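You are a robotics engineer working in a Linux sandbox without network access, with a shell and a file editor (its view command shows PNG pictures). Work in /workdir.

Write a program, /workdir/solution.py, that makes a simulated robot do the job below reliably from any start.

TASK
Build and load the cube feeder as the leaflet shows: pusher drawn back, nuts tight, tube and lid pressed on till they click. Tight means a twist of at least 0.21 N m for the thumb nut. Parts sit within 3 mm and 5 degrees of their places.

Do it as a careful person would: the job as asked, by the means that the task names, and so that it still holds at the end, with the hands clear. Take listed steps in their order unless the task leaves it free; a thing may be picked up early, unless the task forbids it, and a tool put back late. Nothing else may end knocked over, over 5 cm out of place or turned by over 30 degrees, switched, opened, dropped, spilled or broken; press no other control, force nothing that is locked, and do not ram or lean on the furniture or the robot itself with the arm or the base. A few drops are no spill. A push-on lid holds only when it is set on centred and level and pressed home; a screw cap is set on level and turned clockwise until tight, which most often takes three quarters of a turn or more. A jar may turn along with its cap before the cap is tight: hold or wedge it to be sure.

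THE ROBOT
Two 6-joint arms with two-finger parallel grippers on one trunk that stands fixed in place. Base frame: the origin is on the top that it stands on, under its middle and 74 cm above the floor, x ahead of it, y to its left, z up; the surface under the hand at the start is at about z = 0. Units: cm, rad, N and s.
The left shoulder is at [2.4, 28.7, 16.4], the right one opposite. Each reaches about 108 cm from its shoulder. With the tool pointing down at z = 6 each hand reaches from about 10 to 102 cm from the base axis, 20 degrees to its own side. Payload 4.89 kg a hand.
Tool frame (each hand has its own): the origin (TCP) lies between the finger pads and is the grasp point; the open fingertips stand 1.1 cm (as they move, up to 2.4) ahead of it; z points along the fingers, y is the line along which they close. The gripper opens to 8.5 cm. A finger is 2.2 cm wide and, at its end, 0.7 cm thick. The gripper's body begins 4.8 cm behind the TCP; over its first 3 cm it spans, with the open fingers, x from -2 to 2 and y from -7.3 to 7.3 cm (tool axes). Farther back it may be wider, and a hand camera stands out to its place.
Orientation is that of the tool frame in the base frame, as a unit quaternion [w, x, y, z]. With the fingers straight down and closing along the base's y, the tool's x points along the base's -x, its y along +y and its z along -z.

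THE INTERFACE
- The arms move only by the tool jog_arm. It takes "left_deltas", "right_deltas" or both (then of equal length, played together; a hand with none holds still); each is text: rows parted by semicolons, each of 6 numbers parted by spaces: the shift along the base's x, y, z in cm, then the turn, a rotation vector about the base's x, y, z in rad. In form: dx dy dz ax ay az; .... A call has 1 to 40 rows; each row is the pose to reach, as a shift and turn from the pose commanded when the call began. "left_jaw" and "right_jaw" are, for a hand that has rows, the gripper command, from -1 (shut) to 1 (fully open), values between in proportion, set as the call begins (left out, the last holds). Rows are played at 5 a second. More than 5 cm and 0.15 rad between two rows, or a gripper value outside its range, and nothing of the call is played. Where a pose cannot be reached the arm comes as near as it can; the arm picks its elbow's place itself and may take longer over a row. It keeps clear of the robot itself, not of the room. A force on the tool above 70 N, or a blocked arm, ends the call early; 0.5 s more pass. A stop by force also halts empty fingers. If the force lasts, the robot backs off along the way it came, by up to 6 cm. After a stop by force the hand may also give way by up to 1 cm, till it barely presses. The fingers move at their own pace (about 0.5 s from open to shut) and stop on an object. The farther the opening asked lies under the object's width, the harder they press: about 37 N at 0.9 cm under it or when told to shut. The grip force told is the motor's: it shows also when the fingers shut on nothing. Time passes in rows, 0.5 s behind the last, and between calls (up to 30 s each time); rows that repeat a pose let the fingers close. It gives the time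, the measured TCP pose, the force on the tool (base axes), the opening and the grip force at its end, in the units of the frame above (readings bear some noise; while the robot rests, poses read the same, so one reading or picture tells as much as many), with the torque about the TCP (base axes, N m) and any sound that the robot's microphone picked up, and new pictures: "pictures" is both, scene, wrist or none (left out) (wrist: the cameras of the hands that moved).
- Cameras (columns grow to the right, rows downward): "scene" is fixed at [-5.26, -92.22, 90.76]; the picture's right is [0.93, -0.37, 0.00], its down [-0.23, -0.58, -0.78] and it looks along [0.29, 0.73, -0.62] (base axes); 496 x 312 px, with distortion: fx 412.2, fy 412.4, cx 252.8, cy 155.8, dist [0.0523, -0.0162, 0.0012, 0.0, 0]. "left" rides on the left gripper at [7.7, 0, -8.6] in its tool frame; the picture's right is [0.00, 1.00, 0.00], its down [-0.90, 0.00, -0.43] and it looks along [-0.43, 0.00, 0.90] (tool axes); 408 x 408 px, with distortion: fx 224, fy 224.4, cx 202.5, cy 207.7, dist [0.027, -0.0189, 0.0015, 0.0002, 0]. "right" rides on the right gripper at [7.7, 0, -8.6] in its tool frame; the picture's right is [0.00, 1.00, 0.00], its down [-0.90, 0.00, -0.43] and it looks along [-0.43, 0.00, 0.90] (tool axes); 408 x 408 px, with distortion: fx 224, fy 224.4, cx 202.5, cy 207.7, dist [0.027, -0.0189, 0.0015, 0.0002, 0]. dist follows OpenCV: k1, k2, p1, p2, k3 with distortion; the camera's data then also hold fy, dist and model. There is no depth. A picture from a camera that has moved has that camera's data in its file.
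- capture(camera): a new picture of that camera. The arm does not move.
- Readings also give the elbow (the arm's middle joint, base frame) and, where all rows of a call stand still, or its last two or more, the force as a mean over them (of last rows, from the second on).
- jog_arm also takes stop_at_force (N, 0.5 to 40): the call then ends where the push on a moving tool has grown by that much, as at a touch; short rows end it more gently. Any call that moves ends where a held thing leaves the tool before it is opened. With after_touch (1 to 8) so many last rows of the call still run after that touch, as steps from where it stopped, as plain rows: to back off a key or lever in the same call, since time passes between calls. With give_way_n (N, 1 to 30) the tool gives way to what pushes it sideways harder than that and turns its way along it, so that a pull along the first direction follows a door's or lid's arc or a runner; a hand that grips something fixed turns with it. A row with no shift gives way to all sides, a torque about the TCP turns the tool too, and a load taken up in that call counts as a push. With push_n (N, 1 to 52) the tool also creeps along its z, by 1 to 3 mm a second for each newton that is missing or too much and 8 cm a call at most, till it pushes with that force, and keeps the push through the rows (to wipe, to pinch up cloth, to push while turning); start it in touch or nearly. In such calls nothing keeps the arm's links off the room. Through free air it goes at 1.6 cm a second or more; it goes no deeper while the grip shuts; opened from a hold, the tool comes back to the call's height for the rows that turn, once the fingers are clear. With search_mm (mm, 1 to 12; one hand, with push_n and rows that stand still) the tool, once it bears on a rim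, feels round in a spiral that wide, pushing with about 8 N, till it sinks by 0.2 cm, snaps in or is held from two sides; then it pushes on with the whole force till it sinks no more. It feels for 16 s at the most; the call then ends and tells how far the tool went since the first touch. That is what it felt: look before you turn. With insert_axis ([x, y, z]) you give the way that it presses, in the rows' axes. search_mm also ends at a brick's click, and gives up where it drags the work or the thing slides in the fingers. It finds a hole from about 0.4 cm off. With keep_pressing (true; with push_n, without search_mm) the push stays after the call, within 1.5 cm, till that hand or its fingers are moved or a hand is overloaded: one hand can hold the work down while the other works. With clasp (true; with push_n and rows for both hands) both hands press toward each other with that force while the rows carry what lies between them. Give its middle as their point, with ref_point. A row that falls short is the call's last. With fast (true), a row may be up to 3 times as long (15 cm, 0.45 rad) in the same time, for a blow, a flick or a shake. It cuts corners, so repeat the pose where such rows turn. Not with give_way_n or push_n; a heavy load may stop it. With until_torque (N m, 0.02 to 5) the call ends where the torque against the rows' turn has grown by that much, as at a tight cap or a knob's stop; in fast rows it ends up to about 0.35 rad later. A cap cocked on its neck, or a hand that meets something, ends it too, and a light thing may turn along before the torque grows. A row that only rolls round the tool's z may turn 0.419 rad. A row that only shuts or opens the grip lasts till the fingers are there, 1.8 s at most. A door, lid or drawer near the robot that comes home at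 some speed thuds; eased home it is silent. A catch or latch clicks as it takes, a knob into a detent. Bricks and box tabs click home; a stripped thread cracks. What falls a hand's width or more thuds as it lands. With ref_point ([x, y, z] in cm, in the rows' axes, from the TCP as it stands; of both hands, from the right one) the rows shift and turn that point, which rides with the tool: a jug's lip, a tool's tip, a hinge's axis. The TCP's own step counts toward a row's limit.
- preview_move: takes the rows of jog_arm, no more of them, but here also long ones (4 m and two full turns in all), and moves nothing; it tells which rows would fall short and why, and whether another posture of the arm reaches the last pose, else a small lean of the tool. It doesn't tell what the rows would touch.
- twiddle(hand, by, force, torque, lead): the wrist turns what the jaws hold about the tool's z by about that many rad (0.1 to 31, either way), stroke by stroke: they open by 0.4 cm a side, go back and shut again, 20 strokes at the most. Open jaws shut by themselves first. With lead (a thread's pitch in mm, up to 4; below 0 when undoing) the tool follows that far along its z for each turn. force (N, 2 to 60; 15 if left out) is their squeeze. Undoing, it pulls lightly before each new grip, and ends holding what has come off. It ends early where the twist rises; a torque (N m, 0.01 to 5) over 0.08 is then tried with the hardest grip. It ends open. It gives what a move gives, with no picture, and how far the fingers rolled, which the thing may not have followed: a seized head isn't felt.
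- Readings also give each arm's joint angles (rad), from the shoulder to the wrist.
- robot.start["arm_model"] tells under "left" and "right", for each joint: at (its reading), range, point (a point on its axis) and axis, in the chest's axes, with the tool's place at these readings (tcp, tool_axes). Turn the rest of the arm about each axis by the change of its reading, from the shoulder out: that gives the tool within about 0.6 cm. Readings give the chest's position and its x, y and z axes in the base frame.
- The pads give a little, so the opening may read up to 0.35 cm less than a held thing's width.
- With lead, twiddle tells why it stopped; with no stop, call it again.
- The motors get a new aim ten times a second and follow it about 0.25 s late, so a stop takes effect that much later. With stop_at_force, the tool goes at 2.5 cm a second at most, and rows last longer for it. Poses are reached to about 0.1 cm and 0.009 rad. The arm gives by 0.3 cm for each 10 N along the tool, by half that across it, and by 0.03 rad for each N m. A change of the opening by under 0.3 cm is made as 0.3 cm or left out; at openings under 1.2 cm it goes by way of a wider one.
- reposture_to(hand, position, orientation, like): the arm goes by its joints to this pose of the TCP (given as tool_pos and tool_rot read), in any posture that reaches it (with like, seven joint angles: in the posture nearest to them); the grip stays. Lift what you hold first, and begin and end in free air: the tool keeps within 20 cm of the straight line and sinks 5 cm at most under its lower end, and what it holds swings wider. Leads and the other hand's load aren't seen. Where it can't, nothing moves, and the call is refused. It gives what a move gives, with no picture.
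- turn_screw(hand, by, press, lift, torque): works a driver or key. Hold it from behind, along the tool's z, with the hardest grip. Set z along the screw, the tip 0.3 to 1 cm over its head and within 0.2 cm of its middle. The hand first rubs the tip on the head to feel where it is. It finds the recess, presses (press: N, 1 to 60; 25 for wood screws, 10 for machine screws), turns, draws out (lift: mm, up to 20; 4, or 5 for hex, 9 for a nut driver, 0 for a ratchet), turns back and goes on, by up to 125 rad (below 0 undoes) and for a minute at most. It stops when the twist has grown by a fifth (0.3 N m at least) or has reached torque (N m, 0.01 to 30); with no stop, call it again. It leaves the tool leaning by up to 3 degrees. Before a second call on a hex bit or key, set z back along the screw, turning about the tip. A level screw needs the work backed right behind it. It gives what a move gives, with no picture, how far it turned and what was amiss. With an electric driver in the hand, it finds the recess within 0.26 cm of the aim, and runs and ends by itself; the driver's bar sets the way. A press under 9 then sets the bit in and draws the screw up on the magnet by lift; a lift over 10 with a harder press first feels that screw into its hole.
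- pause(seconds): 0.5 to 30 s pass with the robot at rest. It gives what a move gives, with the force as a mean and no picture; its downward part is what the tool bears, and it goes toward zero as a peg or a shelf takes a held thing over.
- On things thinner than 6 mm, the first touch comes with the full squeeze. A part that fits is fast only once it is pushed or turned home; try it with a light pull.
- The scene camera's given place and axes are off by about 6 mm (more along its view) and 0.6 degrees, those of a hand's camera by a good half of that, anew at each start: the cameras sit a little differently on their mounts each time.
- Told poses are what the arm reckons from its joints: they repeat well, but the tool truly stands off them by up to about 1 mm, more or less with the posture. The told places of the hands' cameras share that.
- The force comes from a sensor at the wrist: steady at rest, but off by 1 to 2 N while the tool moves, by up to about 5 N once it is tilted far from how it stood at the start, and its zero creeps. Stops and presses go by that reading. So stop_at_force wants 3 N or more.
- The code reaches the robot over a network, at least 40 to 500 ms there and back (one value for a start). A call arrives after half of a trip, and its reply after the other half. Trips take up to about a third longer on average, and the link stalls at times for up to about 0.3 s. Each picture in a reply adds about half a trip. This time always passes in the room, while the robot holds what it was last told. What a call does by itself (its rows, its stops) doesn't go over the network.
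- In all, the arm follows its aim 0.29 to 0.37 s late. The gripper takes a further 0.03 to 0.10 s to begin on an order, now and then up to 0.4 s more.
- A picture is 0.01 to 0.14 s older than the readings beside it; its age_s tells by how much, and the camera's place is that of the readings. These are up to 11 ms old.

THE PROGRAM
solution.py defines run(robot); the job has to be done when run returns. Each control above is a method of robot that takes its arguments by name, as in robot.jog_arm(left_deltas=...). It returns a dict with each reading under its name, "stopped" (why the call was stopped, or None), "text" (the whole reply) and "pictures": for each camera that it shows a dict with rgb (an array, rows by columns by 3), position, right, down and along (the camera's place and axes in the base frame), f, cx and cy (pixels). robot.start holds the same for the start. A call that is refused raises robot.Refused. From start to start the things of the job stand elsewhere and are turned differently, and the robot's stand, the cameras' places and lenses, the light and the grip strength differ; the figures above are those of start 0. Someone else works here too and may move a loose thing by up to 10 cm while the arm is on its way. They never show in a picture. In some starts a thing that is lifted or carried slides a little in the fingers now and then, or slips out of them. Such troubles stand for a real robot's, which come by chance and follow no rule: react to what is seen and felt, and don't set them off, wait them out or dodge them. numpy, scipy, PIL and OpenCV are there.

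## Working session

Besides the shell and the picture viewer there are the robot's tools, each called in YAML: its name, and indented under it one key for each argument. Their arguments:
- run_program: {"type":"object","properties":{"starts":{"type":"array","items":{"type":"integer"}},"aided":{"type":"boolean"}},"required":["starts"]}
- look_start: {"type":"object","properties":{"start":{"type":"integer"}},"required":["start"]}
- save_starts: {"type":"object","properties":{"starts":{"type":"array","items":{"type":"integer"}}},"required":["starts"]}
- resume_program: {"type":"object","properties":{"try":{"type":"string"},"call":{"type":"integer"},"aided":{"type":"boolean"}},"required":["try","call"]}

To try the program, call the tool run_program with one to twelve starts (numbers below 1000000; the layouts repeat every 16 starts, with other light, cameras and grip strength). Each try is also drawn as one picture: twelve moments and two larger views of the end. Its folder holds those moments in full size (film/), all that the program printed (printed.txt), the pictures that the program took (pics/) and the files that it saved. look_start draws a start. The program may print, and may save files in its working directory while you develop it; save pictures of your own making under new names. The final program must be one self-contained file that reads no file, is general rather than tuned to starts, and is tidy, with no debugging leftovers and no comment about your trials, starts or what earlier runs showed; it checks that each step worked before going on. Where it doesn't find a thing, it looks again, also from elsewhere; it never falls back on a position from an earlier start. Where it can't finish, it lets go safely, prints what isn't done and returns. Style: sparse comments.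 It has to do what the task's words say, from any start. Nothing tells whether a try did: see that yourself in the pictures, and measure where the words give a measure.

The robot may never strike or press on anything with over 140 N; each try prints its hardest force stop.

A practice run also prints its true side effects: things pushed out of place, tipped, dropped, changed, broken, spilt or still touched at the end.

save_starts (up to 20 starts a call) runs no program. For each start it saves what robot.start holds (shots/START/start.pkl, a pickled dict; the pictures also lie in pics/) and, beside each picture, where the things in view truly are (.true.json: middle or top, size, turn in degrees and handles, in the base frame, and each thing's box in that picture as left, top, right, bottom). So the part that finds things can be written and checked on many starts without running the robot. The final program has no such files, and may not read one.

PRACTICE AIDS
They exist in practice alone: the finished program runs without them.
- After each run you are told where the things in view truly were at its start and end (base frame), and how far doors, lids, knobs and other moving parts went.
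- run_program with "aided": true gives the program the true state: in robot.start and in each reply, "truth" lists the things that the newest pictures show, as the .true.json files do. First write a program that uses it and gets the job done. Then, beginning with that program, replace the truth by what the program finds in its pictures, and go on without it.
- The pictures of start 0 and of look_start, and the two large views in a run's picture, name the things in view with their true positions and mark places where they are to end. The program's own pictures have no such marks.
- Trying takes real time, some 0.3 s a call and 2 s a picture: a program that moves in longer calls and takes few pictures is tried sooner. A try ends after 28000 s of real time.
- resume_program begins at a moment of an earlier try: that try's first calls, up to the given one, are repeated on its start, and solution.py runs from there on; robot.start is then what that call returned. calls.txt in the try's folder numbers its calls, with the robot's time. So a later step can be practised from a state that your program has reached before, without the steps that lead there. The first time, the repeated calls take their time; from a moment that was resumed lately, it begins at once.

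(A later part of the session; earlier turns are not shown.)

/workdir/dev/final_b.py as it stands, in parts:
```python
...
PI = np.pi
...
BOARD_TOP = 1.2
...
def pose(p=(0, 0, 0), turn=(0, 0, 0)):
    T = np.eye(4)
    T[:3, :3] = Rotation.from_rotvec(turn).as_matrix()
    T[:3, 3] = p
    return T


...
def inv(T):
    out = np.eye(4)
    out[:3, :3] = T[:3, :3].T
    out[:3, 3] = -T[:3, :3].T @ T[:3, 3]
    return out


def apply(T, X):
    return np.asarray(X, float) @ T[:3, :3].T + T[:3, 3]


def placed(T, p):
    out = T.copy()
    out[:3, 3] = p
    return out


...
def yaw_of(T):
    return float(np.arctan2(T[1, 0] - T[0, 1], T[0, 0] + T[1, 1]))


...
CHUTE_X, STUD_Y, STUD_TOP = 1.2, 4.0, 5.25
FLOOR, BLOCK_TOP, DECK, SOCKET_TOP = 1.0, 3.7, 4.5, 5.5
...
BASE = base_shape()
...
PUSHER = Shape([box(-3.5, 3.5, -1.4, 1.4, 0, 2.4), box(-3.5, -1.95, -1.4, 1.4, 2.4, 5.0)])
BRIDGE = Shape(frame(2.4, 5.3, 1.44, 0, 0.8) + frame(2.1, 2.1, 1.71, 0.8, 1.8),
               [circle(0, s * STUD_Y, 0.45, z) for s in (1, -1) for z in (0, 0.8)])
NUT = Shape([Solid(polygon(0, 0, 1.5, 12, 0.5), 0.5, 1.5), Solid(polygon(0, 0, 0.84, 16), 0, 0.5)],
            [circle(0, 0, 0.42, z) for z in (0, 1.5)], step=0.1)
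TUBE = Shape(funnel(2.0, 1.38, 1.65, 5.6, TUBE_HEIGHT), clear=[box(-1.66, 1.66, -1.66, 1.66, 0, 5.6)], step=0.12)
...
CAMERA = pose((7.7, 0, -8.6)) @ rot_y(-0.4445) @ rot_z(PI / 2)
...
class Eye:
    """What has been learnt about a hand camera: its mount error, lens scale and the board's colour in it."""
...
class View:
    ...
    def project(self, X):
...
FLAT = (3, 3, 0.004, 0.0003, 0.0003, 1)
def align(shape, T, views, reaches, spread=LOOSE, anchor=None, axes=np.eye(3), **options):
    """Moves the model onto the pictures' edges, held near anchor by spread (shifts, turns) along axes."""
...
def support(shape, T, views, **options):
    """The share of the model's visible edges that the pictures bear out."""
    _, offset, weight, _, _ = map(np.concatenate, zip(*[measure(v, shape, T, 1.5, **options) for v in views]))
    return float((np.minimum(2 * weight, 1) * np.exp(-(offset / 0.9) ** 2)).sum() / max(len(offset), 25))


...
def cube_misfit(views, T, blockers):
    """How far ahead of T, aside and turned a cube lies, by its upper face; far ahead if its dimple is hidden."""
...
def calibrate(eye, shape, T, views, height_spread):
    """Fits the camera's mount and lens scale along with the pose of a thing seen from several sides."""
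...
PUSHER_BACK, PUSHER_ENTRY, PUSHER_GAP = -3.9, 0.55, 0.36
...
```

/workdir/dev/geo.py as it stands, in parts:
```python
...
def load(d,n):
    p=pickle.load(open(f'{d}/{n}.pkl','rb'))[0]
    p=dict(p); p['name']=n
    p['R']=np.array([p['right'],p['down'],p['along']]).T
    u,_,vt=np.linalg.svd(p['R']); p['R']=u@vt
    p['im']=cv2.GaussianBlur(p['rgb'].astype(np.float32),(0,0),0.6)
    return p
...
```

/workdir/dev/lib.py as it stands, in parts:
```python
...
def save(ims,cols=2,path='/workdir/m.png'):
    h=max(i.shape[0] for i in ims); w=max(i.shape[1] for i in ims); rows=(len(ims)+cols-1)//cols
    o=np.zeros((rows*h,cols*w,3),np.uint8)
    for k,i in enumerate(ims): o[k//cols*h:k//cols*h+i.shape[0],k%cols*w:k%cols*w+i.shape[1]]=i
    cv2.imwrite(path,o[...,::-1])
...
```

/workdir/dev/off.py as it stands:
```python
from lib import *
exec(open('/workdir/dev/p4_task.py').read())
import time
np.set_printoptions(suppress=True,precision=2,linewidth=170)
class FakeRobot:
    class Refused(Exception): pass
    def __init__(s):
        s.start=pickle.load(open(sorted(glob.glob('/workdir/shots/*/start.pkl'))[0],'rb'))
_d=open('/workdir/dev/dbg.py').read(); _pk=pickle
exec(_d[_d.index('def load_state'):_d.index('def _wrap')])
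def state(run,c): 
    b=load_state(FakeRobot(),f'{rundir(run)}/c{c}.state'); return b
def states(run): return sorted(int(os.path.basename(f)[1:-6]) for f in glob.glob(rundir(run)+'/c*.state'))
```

View /workdir/m.png

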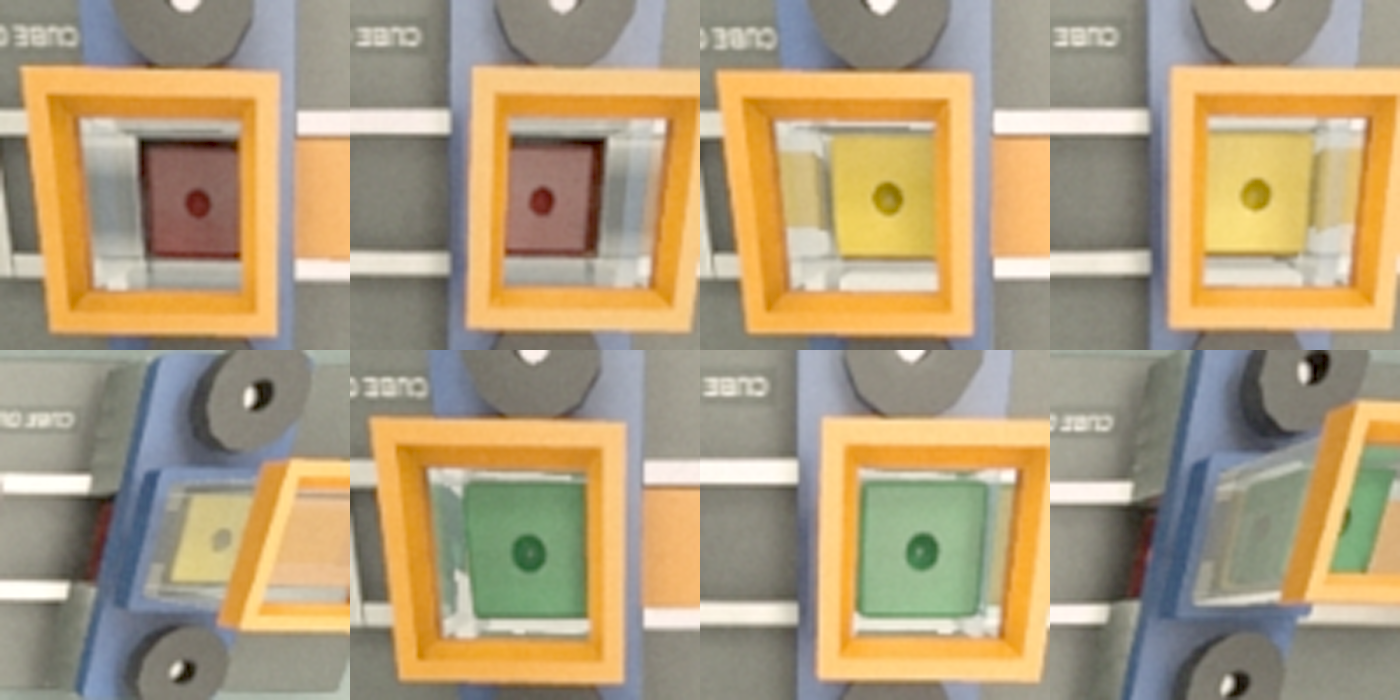

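```bash
cd /workdir/dev; sed -n 1,140p p2_vision.py | head -170; grep -n "def assembly" -A25 p2_vision.py p3_motion.py | head -60; sed -n 140,232p p4_task.py
```

```text
# ---------------------------------------------------------------- pictures

WOOD_TINT = np.array([0.32, -0.33])


class Eye:
    """What has been learnt about a hand camera: its mount error, lens scale and the board's colour in it."""

    def __init__(self):
        self.mount, self.zoom, self.tint = np.eye(4), 1.0, None


def step_up(x, width):
    return np.clip(0.5 + x / width, 0, 1)


class View:
    def __init__(self, picture, tool, width, eye):
        self.tool, self.width, self.eye = tool, width, eye
        self.lens = [float(picture[k]) for k in ("f", "fy", "cx", "cy")] + list(picture["dist"])
        u, _, vt = np.linalg.svd(np.array([picture["right"], picture["down"], picture["along"]], float).T)
        self.told = pose(picture["position"])
        self.told[:3, :3] = u @ vt
        self.image = cv2.GaussianBlur(np.asarray(picture["rgb"], np.float32), (0, 0), 0.6)
        self.size = np.array(self.image.shape[1::-1])
        self.fingers = finger_solids(width)
        self.free = self._free_pixels()
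        self.plate = np.zeros_like(self.free)
        self.masks = self._classify()

    @property
    def camera(self):
        return self.told @ self.eye.mount

    def gradients(self):
        image = cv2.GaussianBlur(self.image, (0, 0), 1.0)
        return cv2.Sobel(image, -1, 1, 0) / 8, cv2.Sobel(image, -1, 0, 1) / 8

    def project(self, X):
        f, fy, cx, cy, k1, k2, p1, p2, k3 = self.lens
        Y = apply(inv(self.camera), np.atleast_2d(X))
        depth = np.maximum(Y[:, 2], 0.3)
        x, y = Y[:, 0] / depth, Y[:, 1] / depth
        r2 = np.minimum(x * x + y * y, 2.0)
        g = 1 + r2 * (k1 + r2 * (k2 + r2 * k3))
        return np.c_[f * (x * g + 2 * p1 * x * y + p2 * (r2 + 2 * x * x)),
                     fy * (y * g + p1 * (r2 + 2 * y * y) + 2 * p2 * x * y)] * self.eye.zoom + (cx, cy)

    def point_at(self, uv, z):
        f, fy, cx, cy = self.lens[:4]
        K = np.array([[f * self.eye.zoom, 0, cx], [0, fy * self.eye.zoom, cy], [0, 0, 1]])
        xy = cv2.undistortPoints(np.array([[uv]], float), K, np.array(self.lens[4:], float))[0, 0]
        origin, ray = self.camera[:3, 3], self.camera[:3, :3] @ np.r_[xy, 1]
        return origin + ray * (z - origin[2]) / min(ray[2], -0.05)

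    def scale_at(self, point):
        return self.lens[0] / max(apply(inv(self.camera), point)[2], 1.0)

    def draw(self, solids, T):
        mask = np.zeros(self.image.shape[:2], np.uint8)
        uv = np.clip(self.project(apply(T, np.vstack([s.corners for s in solids]))), -2000, 2000)
        for corners in np.split(uv, np.cumsum([len(s.corners) for s in solids])[:-1]):
            cv2.fillConvexPoly(mask, cv2.convexHull(np.round(corners * 16).astype(np.int32)), 1, shift=4)
        return mask

    def lookup(self, mask, uv):
        ij = np.round(uv).astype(int)
        inside = ((ij >= 3) & (ij < self.size - 3)).all(1)
        ij = np.clip(ij, 0, self.size - 1)
        return np.where(inside, mask[ij[:, 1], ij[:, 0]], 0)

    def sees(self, X):
        return self.lookup(self.free, self.project(X)) > 0

    def _free_pixels(self):
        flanks = [box(-1, 1, s * self.width / 2, s * 16, -6, reach_of(self.width) - 4.4) for s in (1, -1)]
        hand = self.draw(self.fingers + flanks, self.tool)
        hand[int(0.92 * self.size[1]):] = 1
        return 1 - cv2.dilate(hand, np.ones((9, 9), np.uint8))

    def _classify(self):
        """Soft masks of the kit's colours, from log colour ratios taken against the board's."""
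        logs = np.log(cv2.GaussianBlur(self.image, (0, 0), 0.5) + 4)
        u, v, light = logs[..., 0] - logs[..., 1], logs[..., 2] - logs[..., 1], logs.mean(2)
        usable = (self.free > 0) & (light > 4.0)
        if self.eye.tint is None:
            counts, us, vs = np.histogram2d(u[usable], v[usable], 60, [(-0.6, 0.6), (-0.8, 0.4)])
            counts = cv2.GaussianBlur(counts, (0, 0), 1)
            wood = np.roll(cv2.GaussianBlur(counts, (0, 0), 1), np.round(-WOOD_TINT / 0.02).astype(int), (0, 1))
            i, j = np.unravel_index((counts * wood).argmax(), counts.shape)
            self.eye.tint = np.array([us[i:i + 2].mean(), vs[j:j + 2].mean()])
        board = usable & (np.hypot(u - self.eye.tint[0], v - self.eye.tint[1]) < 0.05)
        if board.sum() > 8000:
            self.eye.tint = np.array([np.median(u[board]), np.median(v[board])])
        u, v = u - self.eye.tint[0], v - self.eye.tint[1]
        from_wood = np.hypot(u - WOOD_TINT[0], v - WOOD_TINT[1])
        ground = board | (usable & (from_wood < 0.1))
        light = light - (np.median(light[ground]) if ground.sum() > 500 else 5.0)
        around = cv2.morphologyEx(np.minimum(light, 0.05), cv2.MORPH_CLOSE, np.ones((61, 61), np.uint8))
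        shade = np.maximum(around, -0.3) - light
        shadow = np.interp(u, (-0.2, 0.14, 0.19, 0.27), (0.94, 0.26, 0.3, 1.0))  # how dark the ground gets in that hue
        dull = step_up(v + 0.38, 0.08) * step_up(0.16 - v, 0.08) * step_up(u + 0.12, 0.08) * step_up(0.36 - u, 0.08)
        grey = dull * step_up(v + 0.2, 0.08)
        masks = {
            "blue": step_up(v - 0.14, 0.1),
            "green": step_up(-u - 0.17, 0.15) * step_up(-v - 0.14, 0.1),
            "red": step_up(u - 0.58, 0.2) * step_up(v + 0.42, 0.1),
            "yellow": step_up(-v - 0.62, 0.15) * step_up(0.45 - u, 0.06) * step_up(u + 0.05, 0.1),
            "orange": step_up(-v - 0.54, 0.12) * step_up(u - 0.37, 0.06),
            "dark": np.maximum(grey * step_up(shade - shadow, 0.15), dull * step_up(shade - 1.25, 0.3)),
            "white": grey * step_up(u - 0.06, 0.04) * step_up(light + 0.12, 0.15),
            "board": step_up(0.075 - np.hypot(u, v), 0.04) * step_up(0.6 - shade, 0.15),
            "wood": step_up(0.15 - from_wood, 0.05)}
        return {name: mask.astype(np.float32) for name, mask in masks.items()}

    def mark_plate(self, assembly):
        """Notes where the base's dark plate shows: a dark part on it is known only by its edges."""
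        self.plate = self.draw(BASE.solids[:1], assembly[0][1])
        for shape, T in assembly[1:]:
            self.plate &= 1 - self.draw(shape.solids, T)

    def alike(self, colour):
        """Where the background has this colour, too."""
        return self.plate * (colour == "dark")


# ---------------------------------------------------------------- model fitting

def visible_edges(view, shape, T, blockers, held):
    """The model's edge points that show in this view, with their pixels and their normals there."""
    X, eye = apply(T, shape.points), view.camera[:3, 3]
    uv = view.project(X)
    keep = np.flatnonzero(view.lookup(np.ones_like(view.free) if held else view.free, uv))
    own_eye = apply(inv(T), eye)
    P = shape.points[keep]
    ray = (P - own_eye) / np.linalg.norm(P - own_eye, axis=1)[:, None]
    hidden = shape.blocks(P, own_eye) | (shape.smooth[keep] & (shape.distance(P + 0.03 * ray, True) < 0))
p3_motion.py:228:    def assembly(self, without=None):
p3_motion.py-229-        return [(BASE, self.base)] + [(p.shape, p.pose) for p in self.parts.values() if p.fitted and p is not without]
p3_motion.py-230-
p3_motion.py-231-    def things(self, without=None):
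p3_motion.py-232-        things = [(p.shape, p.pose) for p in self.parts.values() if p.pose is not None and p is not without]
p3_motion.py-233-        if self.base is not None:
p3_motion.py-234-            things.append((BASE, self.base))
p3_motion.py-235-        if self.leaflet is not None:
p3_motion.py-236-            things.append((LEAFLET, self.leaflet @ rot_x(PI / 2)))
p3_motion.py-237-        return things
p3_motion.py-238-
p3_motion.py-239-    def ground_gap(self, X):
p3_motion.py-240-        gap = X[:, 2]
p3_motion.py-241-        return gap if self.board is None else np.minimum(gap, BOARD.distance(apply(inv(self.board), X)))
p3_motion.py-242-
p3_motion.py-243-    def bed_gap(self, X):
p3_motion.py-244-        """How far these points float over, or sink into, what a loose part may lie on."""
p3_motion.py-245-        gaps = [shape.distance(apply(inv(T), X), True).min() for shape, T in self.assembly()]
p3_motion.py-246-        return min(self.ground_gap(X).min(), *gaps)
p3_motion.py-247-
p3_motion.py-248-    def clutter_height(self, X):
p3_motion.py-249-        cells = np.round((X[:, :2] - cell_point(0, 0)) / CELL).astype(int)
p3_motion.py-250-        return self.clutter[tuple(np.clip(cells, 0, np.array(self.clutter.shape) - 1).T)]
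p3_motion.py-251-
p3_motion.py-252-    def cluttered(self, point):
p3_motion.py-253-        return bool(self.clutter_height(point[None])[0] > 0)
class Finder(Hands):
    """Keeps track of where things are."""

    def survey(self, x=36.0, height=42.0):
        R, views = rot_y(0.21) @ DOWN, []
        for side, ys in (("left", (24, 4)), ("right", (-36, -16))):
            arm = self.arms[side]
            if arm.tool[2, 3] < 29:
                self.travel(arm, placed(DOWN, (max(arm.tool[0, 3], 38), arm.tool[1, 3], 31)))
            self.take_turn(arm)
            for y in ys:
                self.travel(arm, placed(R, (x, y, height) - apply(R, CAMERA[:3, 3])), FULL_OPEN)
                views.append(arm.look())
        return views

    def sight_base(self, views):
        fits = []
        for T in base_guesses(views):
            near = sorted(views, key=lambda v: norm(v.camera[:2, 3] - T[:2, 3]))[:1]
            blockers = [(shape, T @ inv(self.bench.base) @ place) for shape, place in self.bench.assembly()[1:]]
            T = align(BASE, T, near, (5, 4, 3, 2, 1.5), (3, 3, 0.3, 0.01, 0.01, 1), blockers=blockers)
            fits.append((support(BASE, T, near, blockers=blockers), T))
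        score, T = max(fits, key=lambda f: f[0], default=(0, None))
        note("base seen", [round(f[0], 2) for f in fits])
        if score < 0.5:
            raise Trouble("the feeder base is not in view")
        self.move_base(placed(T, (*T[:2, 3], BOARD_TOP)))

    def move_base(self, T):
        for part in self.parts.values():
            if part.fitted:
                part.pose = T @ inv(self.bench.base) @ part.pose
        self.bench.base = T

    def track_base(self, views, held=(), spread=FLAT):
        """Updates the base's pose; tells whether it is still about where it was."""
        blockers = self.bench.assembly()[1:] + list(held)
        T = align(BASE, self.bench.base, views, (6, 4, 3, 2, 1.5, 1.2), spread, blockers=blockers)
        score = support(BASE, T, views, blockers=blockers)
        note("base", round(score, 2), (T[:3, 3] - self.bench.base[:3, 3]).round(3), round(np.degrees(wrap(yaw_of(T) - yaw_of(self.bench.base))), 2))
        if score > 0.5:
            self.move_base(T)
        return score > 0.5

    def check_base(self, arm, views, strict=False):
        if not self.track_base(views):
            self.find_base(arm)
            if strict:
                raise Trouble("the feeder base is not where it was")

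    def find_base(self, arm):
        views = self.look_at(arm, self.bench.base[:3, 3], [(-2, 0, 32)])
        self.sight_base(views)
        views = self.look_at(arm, self.bench.base[:3, 3], [(-1, 4, 28), (-8, -4, 28)])
        if not self.track_base(views, spread=(3, 3, 0.02, 0.01, 0.01, 1)):
            raise Trouble("the feeder base cannot be made out")

    def calibrate_arm(self, arm):
        middle = apply(self.bench.base, (0, 0, 3))
        views = self.look_at(arm, middle, [(-1, 0, 24)])
        for yaw, offset in ((0.0, (-10, 0, 15)), (1.5, (-7, 0, 16)), (-1.5, (-7, 0, 16)), (-2.4, (-4, 0, 17))):
            views += self.look_at(arm, middle, [offset], arm.sign * yaw)
        T = calibrate(arm.eye, BASE, self.bench.base, views, 0.02)
        scores = [support(BASE, T, [view]) for view in views]
        note("calibrated", arm.side, np.round(scores, 2), arm.eye.mount[:3, 3].round(3),
             np.degrees(turn_between(np.eye(4), arm.eye.mount)).round(2), round(arm.eye.zoom, 4),
             T[:3, 3].round(2), np.degrees(turn_between(np.eye(4), T)).round(2))
        if min(scores) < 0.5:
            arm.eye.mount, arm.eye.zoom = np.eye(4), 1.0
            raise Trouble("the views of the base do not agree")
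        arm.calibrated = True
        self.move_base(T)

    def take_stock(self):
        bench = self.bench
        views = self.survey()
        bench.board = find_board(views)
        bench.leaflet = None if bench.board is None else find_leaflet(views, bench.board)
        if bench.leaflet is None:
            raise Trouble("the board or the leaflet is not in view")
        self.sight_base(views)
        for side in ("right", "left"):
            if not self.arms[side].calibrated:
                self.calibrate_arm(self.arms[side])
        bench.board = align(BOARD, bench.board, views, (4, 3, 2, 1.5), FLAT)
        note("board", bench.board[:2, 3].round(2), np.degrees(yaw_of(bench.board)).round(1), "leaflet", bench.leaflet[:2, 3].round(1))
        for part in self.parts.values():
            part.pose = None
        for part in self.parts.values():
            self.sight(part, views, 0.55)
        bench.note_clutter(views)

    def blockers_for(self, part, on_feeder=None):
```

```bash
cd /workdir/dev; sed -n '/^BOARD_TOP/,/^class Part/p' p1_geometry.py | head -230
```

```text
BOARD_TOP = 1.2
BOARD_SIZE = (26.0, 56.0)


# ---------------------------------------------------------------- geometry

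def pose(p=(0, 0, 0), turn=(0, 0, 0)):
    T = np.eye(4)
    T[:3, :3] = Rotation.from_rotvec(turn).as_matrix()
    T[:3, 3] = p
    return T


def rot_x(a):
    return pose(turn=(a, 0, 0))


def rot_y(a):
    return pose(turn=(0, a, 0))


def rot_z(a):
    return pose(turn=(0, 0, a))


def spins(n):
    return [rot_z(2 * PI * k / n) for k in range(n)]


def inv(T):
    out = np.eye(4)
    out[:3, :3] = T[:3, :3].T
    out[:3, 3] = -T[:3, :3].T @ T[:3, 3]
    return out


def apply(T, X):
    return np.asarray(X, float) @ T[:3, :3].T + T[:3, 3]


def placed(T, p):
    out = T.copy()
    out[:3, 3] = p
    return out


def shifted(T, d):
    return placed(T, T[:3, 3] + d)


def turn_between(A, B):
    return Rotation.from_matrix(B[:3, :3] @ A[:3, :3].T).as_rotvec()


def blend(A, B, s):
    return placed(pose(turn=s * turn_between(A, B)) @ A, (1 - s) * A[:3, 3] + s * B[:3, 3])


def norm(v):
    return float(np.linalg.norm(v))


def wrap(a, period=2 * PI):
    return (a + period / 2) % period - period / 2


def yaw_of(T):
    return float(np.arctan2(T[1, 0] - T[0, 1], T[0, 0] + T[1, 1]))


def tilt_of(T):
    return float(np.arccos(np.clip(T[2, 2], -1, 1)))


DOWN = rot_y(PI)
FACES = [np.eye(4), rot_x(PI), rot_x(PI / 2), rot_x(-PI / 2), rot_y(PI / 2), rot_y(-PI / 2)]


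def polygon(x, y, r, n, phase=0.0):
    a = (np.arange(n) + phase) * 2 * PI / n
    return np.c_[x + r * np.cos(a), y + r * np.sin(a)]


class Solid:
    """A convex outline drawn up from z0 to z1, where it may have become another one with parallel sides."""

    def __init__(self, outline, z0, z1, top=None):
        self.outline, self.z0, self.z1 = outline, z0, z1
        low = np.c_[outline, np.full(len(outline), z0)]
        high = np.c_[outline if top is None else top, np.full(len(outline), z1)]
        side = np.cross(np.roll(low, -1, 0) - low, high - low)
        side /= np.linalg.norm(side, axis=1)[:, None]
        self.normals = np.r_[side, [UP, -UP]]
        self.offsets = np.r_[(side * low).sum(1), z1, -z0]
        self.corners = np.r_[low, high]

    def distance(self, X):
        return (X @ self.normals.T - self.offsets).max(1)

    def hull(self, step=1.0):
        ring = np.vstack([np.linspace(a, b, int(norm(b - a) / step) + 1, endpoint=False)
                          for a, b in zip(self.outline, np.roll(self.outline, -1, 0))])
        layers = [(ring, z) for z in np.linspace(self.z0, self.z1, int((self.z1 - self.z0) / step) + 2)]
        layers.append(((ring[::2] + ring.mean(0)) / 2, self.z0))
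        return np.vstack([np.c_[xy, np.full(len(xy), z)] for xy, z in layers])

    def blocks(self, X, eye, grow):
        a = self.offsets + grow - X @ self.normals.T
        b = (eye - X) @ self.normals.T
        t = a / np.where(np.abs(b) < 1e-9, 1e-9, b)
        leave = np.where(b > -1e-9, t, 1.0).min(1)
        enter = np.where(b <= -1e-9, t, 0.0).max(1)
        return leave > enter


def box(x0, x1, y0, y1, z0, z1):
    y0, y1 = sorted((y0, y1))
    return Solid(np.array([[x0, y0], [x1, y0], [x1, y1], [x0, y1]], float), z0, z1)


def frame(ax, ay, inner, z0, z1):
    return [box(-ax, ax, inner, ay, z0, z1), box(-ax, ax, -ay, -inner, z0, z1),
            box(inner, ax, -inner, inner, z0, z1), box(-ax, -inner, -inner, inner, z0, z1)]


def funnel(outer, low, high, z0, z1):
    def side(inner, R):
        return np.array([[-outer, -outer], [outer, -outer], [inner, -inner], [-inner, -inner]]) @ R[:2, :2].T

    return [Solid(side(low, R), z0, z1, side(high, R)) for R in spins(4)]


class Shape:
    """Solids with points along their edges. Lines are drawn on top; clear solids hide nothing."""

    def __init__(self, solids, lines=(), clear=(), step=0.16):
        self.solids, self.clear, self.all_solids = solids, clear, list(solids) + list(clear)
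        self.corners = np.vstack([s.corners for s in self.all_solids])
        self.hull = np.vstack([s.hull() for s in self.all_solids])
        self.centre = np.vstack([s.corners for s in solids]).mean(0)
        self.middle = (self.corners.min(0) + self.corners.max(0)) / 2
        self.radius = np.linalg.norm(self.corners - self.middle, axis=1).max()
        edges = []
        for s in solids:
            n = len(s.outline)
            for i in range(n):
                a, b = s.corners[[i, n + i]], s.corners[[(i + 1) % n, n + (i + 1) % n]]
                edges += [(a[0], b[0], 0), (a[1], b[1], 0), (a[0], a[1], int(n > 4))]
        for loop in lines:
            edges += [(a, b, 2) for a, b in zip(loop, np.roll(loop, -1, 0))]
        points, tangents, kinds = [], [], []
        for a, b, kind in edges:
            n = max(1, int(norm(b - a) / step))
            points.append(a + np.outer((np.arange(n) + 0.5) / n, b - a))
            tangents.append(np.tile((b - a) / norm(b - a), (n, 1)))
            kinds.append(np.full(n, kind))
        P, T, kind = np.vstack(points), np.vstack(tangents), np.concatenate(kinds)
        u = np.cross(T, UP)
        u[np.linalg.norm(u, axis=1) < 0.1] = (1, 0, 0)
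        v = np.cross(T, u)
        filled = sum((self.distance(P + 0.02 * (np.cos(a) * u + np.sin(a) * v), True) < 0).astype(int)
                     for a in (np.arange(8) + 0.5) * PI / 4)
        keep = (kind > 0) | ((filled != 4) & (filled < 8))
        self.points, self.tangents, self.smooth = P[keep], T[keep], kind[keep] == 1

    def distance(self, X, opaque=False):
        return np.min([s.distance(X) for s in (self.solids if opaque else self.all_solids)], axis=0)

    def blocks(self, X, eye, grow=-0.012):
        return np.any([s.blocks(X, eye, grow) for s in self.solids], axis=0)


def circle(x, y, r, z):
    return np.c_[polygon(x, y, r, 14), np.full(14, z)]


# ---------------------------------------------------------------- the kit

CHUTE_X, STUD_Y, STUD_TOP = 1.2, 4.0, 5.25
FLOOR, BLOCK_TOP, DECK, SOCKET_TOP = 1.0, 3.7, 4.5, 5.5
TUBE_HEIGHT, CUBE_SIZE = 6.6, 2.5


def base_shape():
    solids = [box(-8.4, 8.4, -5.6, 5.6, 0.2, FLOOR), box(-8.06, -7.42, -2.1, 2.1, FLOOR, 2.2),
              box(6.86, 7.5, -2.1, 2.1, FLOOR, 1.6)]
    for s in (1, -1):
        solids += [box(-1.2, 3.6, 1.5 * s, 5.3 * s, FLOOR, BLOCK_TOP),
                   box(-7.42, -1.2, 1.5 * s, 2.1 * s, FLOOR, 2.2),
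                   box(3.6, 6.86, 1.5 * s, 2.1 * s, FLOOR, 1.6),
                   Solid(polygon(CHUTE_X, STUD_Y * s, 0.33, 10), BLOCK_TOP, STUD_TOP)]
    return Shape(solids, step=0.25)


def cube_shape():
    h = CUBE_SIZE / 2
    a = h - 0.045  # the rounded edges show a little inside the faces
    holes = [np.roll(circle(0, 0, 0.35, s * h), k, 1) + (0, 0, h) for s in (1, -1) for k in range(3)]
    return Shape([box(-a, a, -a, a, h - a, h + a)], holes, step=0.12)


BASE = base_shape()
CUBE = cube_shape()
PUSHER = Shape([box(-3.5, 3.5, -1.4, 1.4, 0, 2.4), box(-3.5, -1.95, -1.4, 1.4, 2.4, 5.0)])
BRIDGE = Shape(frame(2.4, 5.3, 1.44, 0, 0.8) + frame(2.1, 2.1, 1.71, 0.8, 1.8),
               [circle(0, s * STUD_Y, 0.45, z) for s in (1, -1) for z in (0, 0.8)])
NUT = Shape([Solid(polygon(0, 0, 1.5, 12, 0.5), 0.5, 1.5), Solid(polygon(0, 0, 0.84, 16), 0, 0.5)],
            [circle(0, 0, 0.42, z) for z in (0, 1.5)], step=0.1)
TUBE = Shape(funnel(2.0, 1.38, 1.65, 5.6, TUBE_HEIGHT), clear=[box(-1.66, 1.66, -1.66, 1.66, 0, 5.6)], step=0.12)
LID = Shape([box(-2.33, 2.33, -2.33, 2.33, 0, 1.15), Solid(polygon(0, 0, 0.97, 24), 1.15, 2.42)],
            [box(-2.03, 2.03, -2.03, 2.03, 0, 1).corners[:4]], step=0.12)
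BOARD = Shape([box(-BOARD_SIZE[0] / 2, BOARD_SIZE[0] / 2, -BOARD_SIZE[1] / 2, BOARD_SIZE[1] / 2, 0, BOARD_TOP)],
              step=0.6)
LEAFLET = Shape([Solid(np.array([[-0.2, -1], [20, -1], [14, 27], [13, 27], [-0.2, 0.5]]), -22, 22)], step=9)


def about_middle(shape, turns):
    return [pose(shape.middle) @ R @ pose(-shape.middle) for R in turns]


class Part:
```

```bash
cd /workdir/dev; cat > t8.py <<'E'
from off import *
import json
def pv(run,n,eye,side='right'):
    f=f'/workdir/runs/{run}/pics/{n:03d}_{side}.json'
    d=json.load(open(f)); d['rgb']=cv2.imread(f[:-5]+'.png')[...,::-1].copy()
    u,_,vt=np.linalg.svd(np.array([d['right'],d['down'],d['along']],float).T)
    cam=pose(d['position']); cam[:3,:3]=u@vt
    v=View(d,cam@inv(CAMERA),8.5,eye); v.rgb=d['rgb']; v.n=n; return v
def numbers(run,side='right'):
    return sorted(int(os.path.basename(f)[:3]) for f in glob.glob(f'/workdir/runs/{run}/pics/*_{side}.json'))
def calibrated(run,guess):
    eye=Eye(); ns=[n for n in numbers(run) if n>0]
    vs=[pv(run,n,eye) for n in ns[:7]]
    T=align(BASE,guess,vs[2:3],(12,8,5,4,3,2,1.5),(3,3,0.3,0.01,0.01,1))
    T=calibrate(eye,BASE,placed(T,(*T[:2,3],BOARD_TOP)),vs[2:7],0.02)
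    print('cal',[round(support(BASE,T,[v]),2) for v in vs[2:7]],T[:3,3],np.degrees(yaw_of(T)))
    return eye,T
def assembly(B):
    c=B@pose((CHUTE_X,0,0))
    return [(BASE,B),(PUSHER,B@pose((PUSHER_BACK,0,FLOOR))),(BRIDGE,c@pose((0,0,BLOCK_TOP))),(NUT,c@pose((0,4,DECK))),(NUT,c@pose((0,-4,DECK))),(TUBE,c@pose((0,0,DECK)))]
if __name__=='__main__':
    run='045_start117'
    eye,B=calibrated(run,pose((36.9,-14.9,BOARD_TOP),(0,0,-PI/2)))
    ims=[]
    for ns in ((331,333),(364,),(392,),(366,),(310,)):
        vs=[pv(run,n,eye) for n in ns]
        B2=align(BASE,B,vs,(6,4,3,2,1.5,1.2),FLAT,blockers=assembly(B)[1:])
        print(ns,B2[:3,3],round(support(BASE,B2,vs,blockers=assembly(B2)[1:]),2))
        home=B2@pose((CHUTE_X,0,FLOOR))
        if len(ns)==2: print(cube_misfit(vs,home,assembly(B2)))
        else:
            v=vs[0]; xs=np.linspace(1.5,4.5,301); ys=np.linspace(-1.6,1.6,321); X,Y=np.meshgrid(xs,ys)
            im=cv2.remap(v.rgb,v.project(apply(B2,np.c_[X.ravel(),Y.ravel(),np.full(X.size,FLOOR)])).reshape(321,301,2).astype(np.float32),None,cv2.INTER_CUBIC)
            im=(255*(im/255.)**0.5).astype(np.uint8)
            for x in (2.45,2.75): im[::6,int((x-1.5)*100)]=(0,255,255)
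            ims.append(im)
    save(ims,4)
E
python3 t8.py
```

```text
cal [0.82, 0.81, 0.76, 0.76, 0.78] [ 37.   -14.94   1.2 ] -89.99923861333045
(331, 333) [ 36.9 -14.9   1.2] 0.83
misfit 1.97 [0.08 0.11] -0.9
(np.float64(0.0800000000000004), np.float64(0.11000000000000038), -0.015510070951675883)
(364,) [ 36.94 -14.91   1.2 ] 0.78
(392,) [ 36.95 -14.91   1.2 ] 0.74
(366,) [ 36.72 -15.36   1.2 ] 0.29
(310,) [ 36.91 -14.92   1.2 ] 0.77
```

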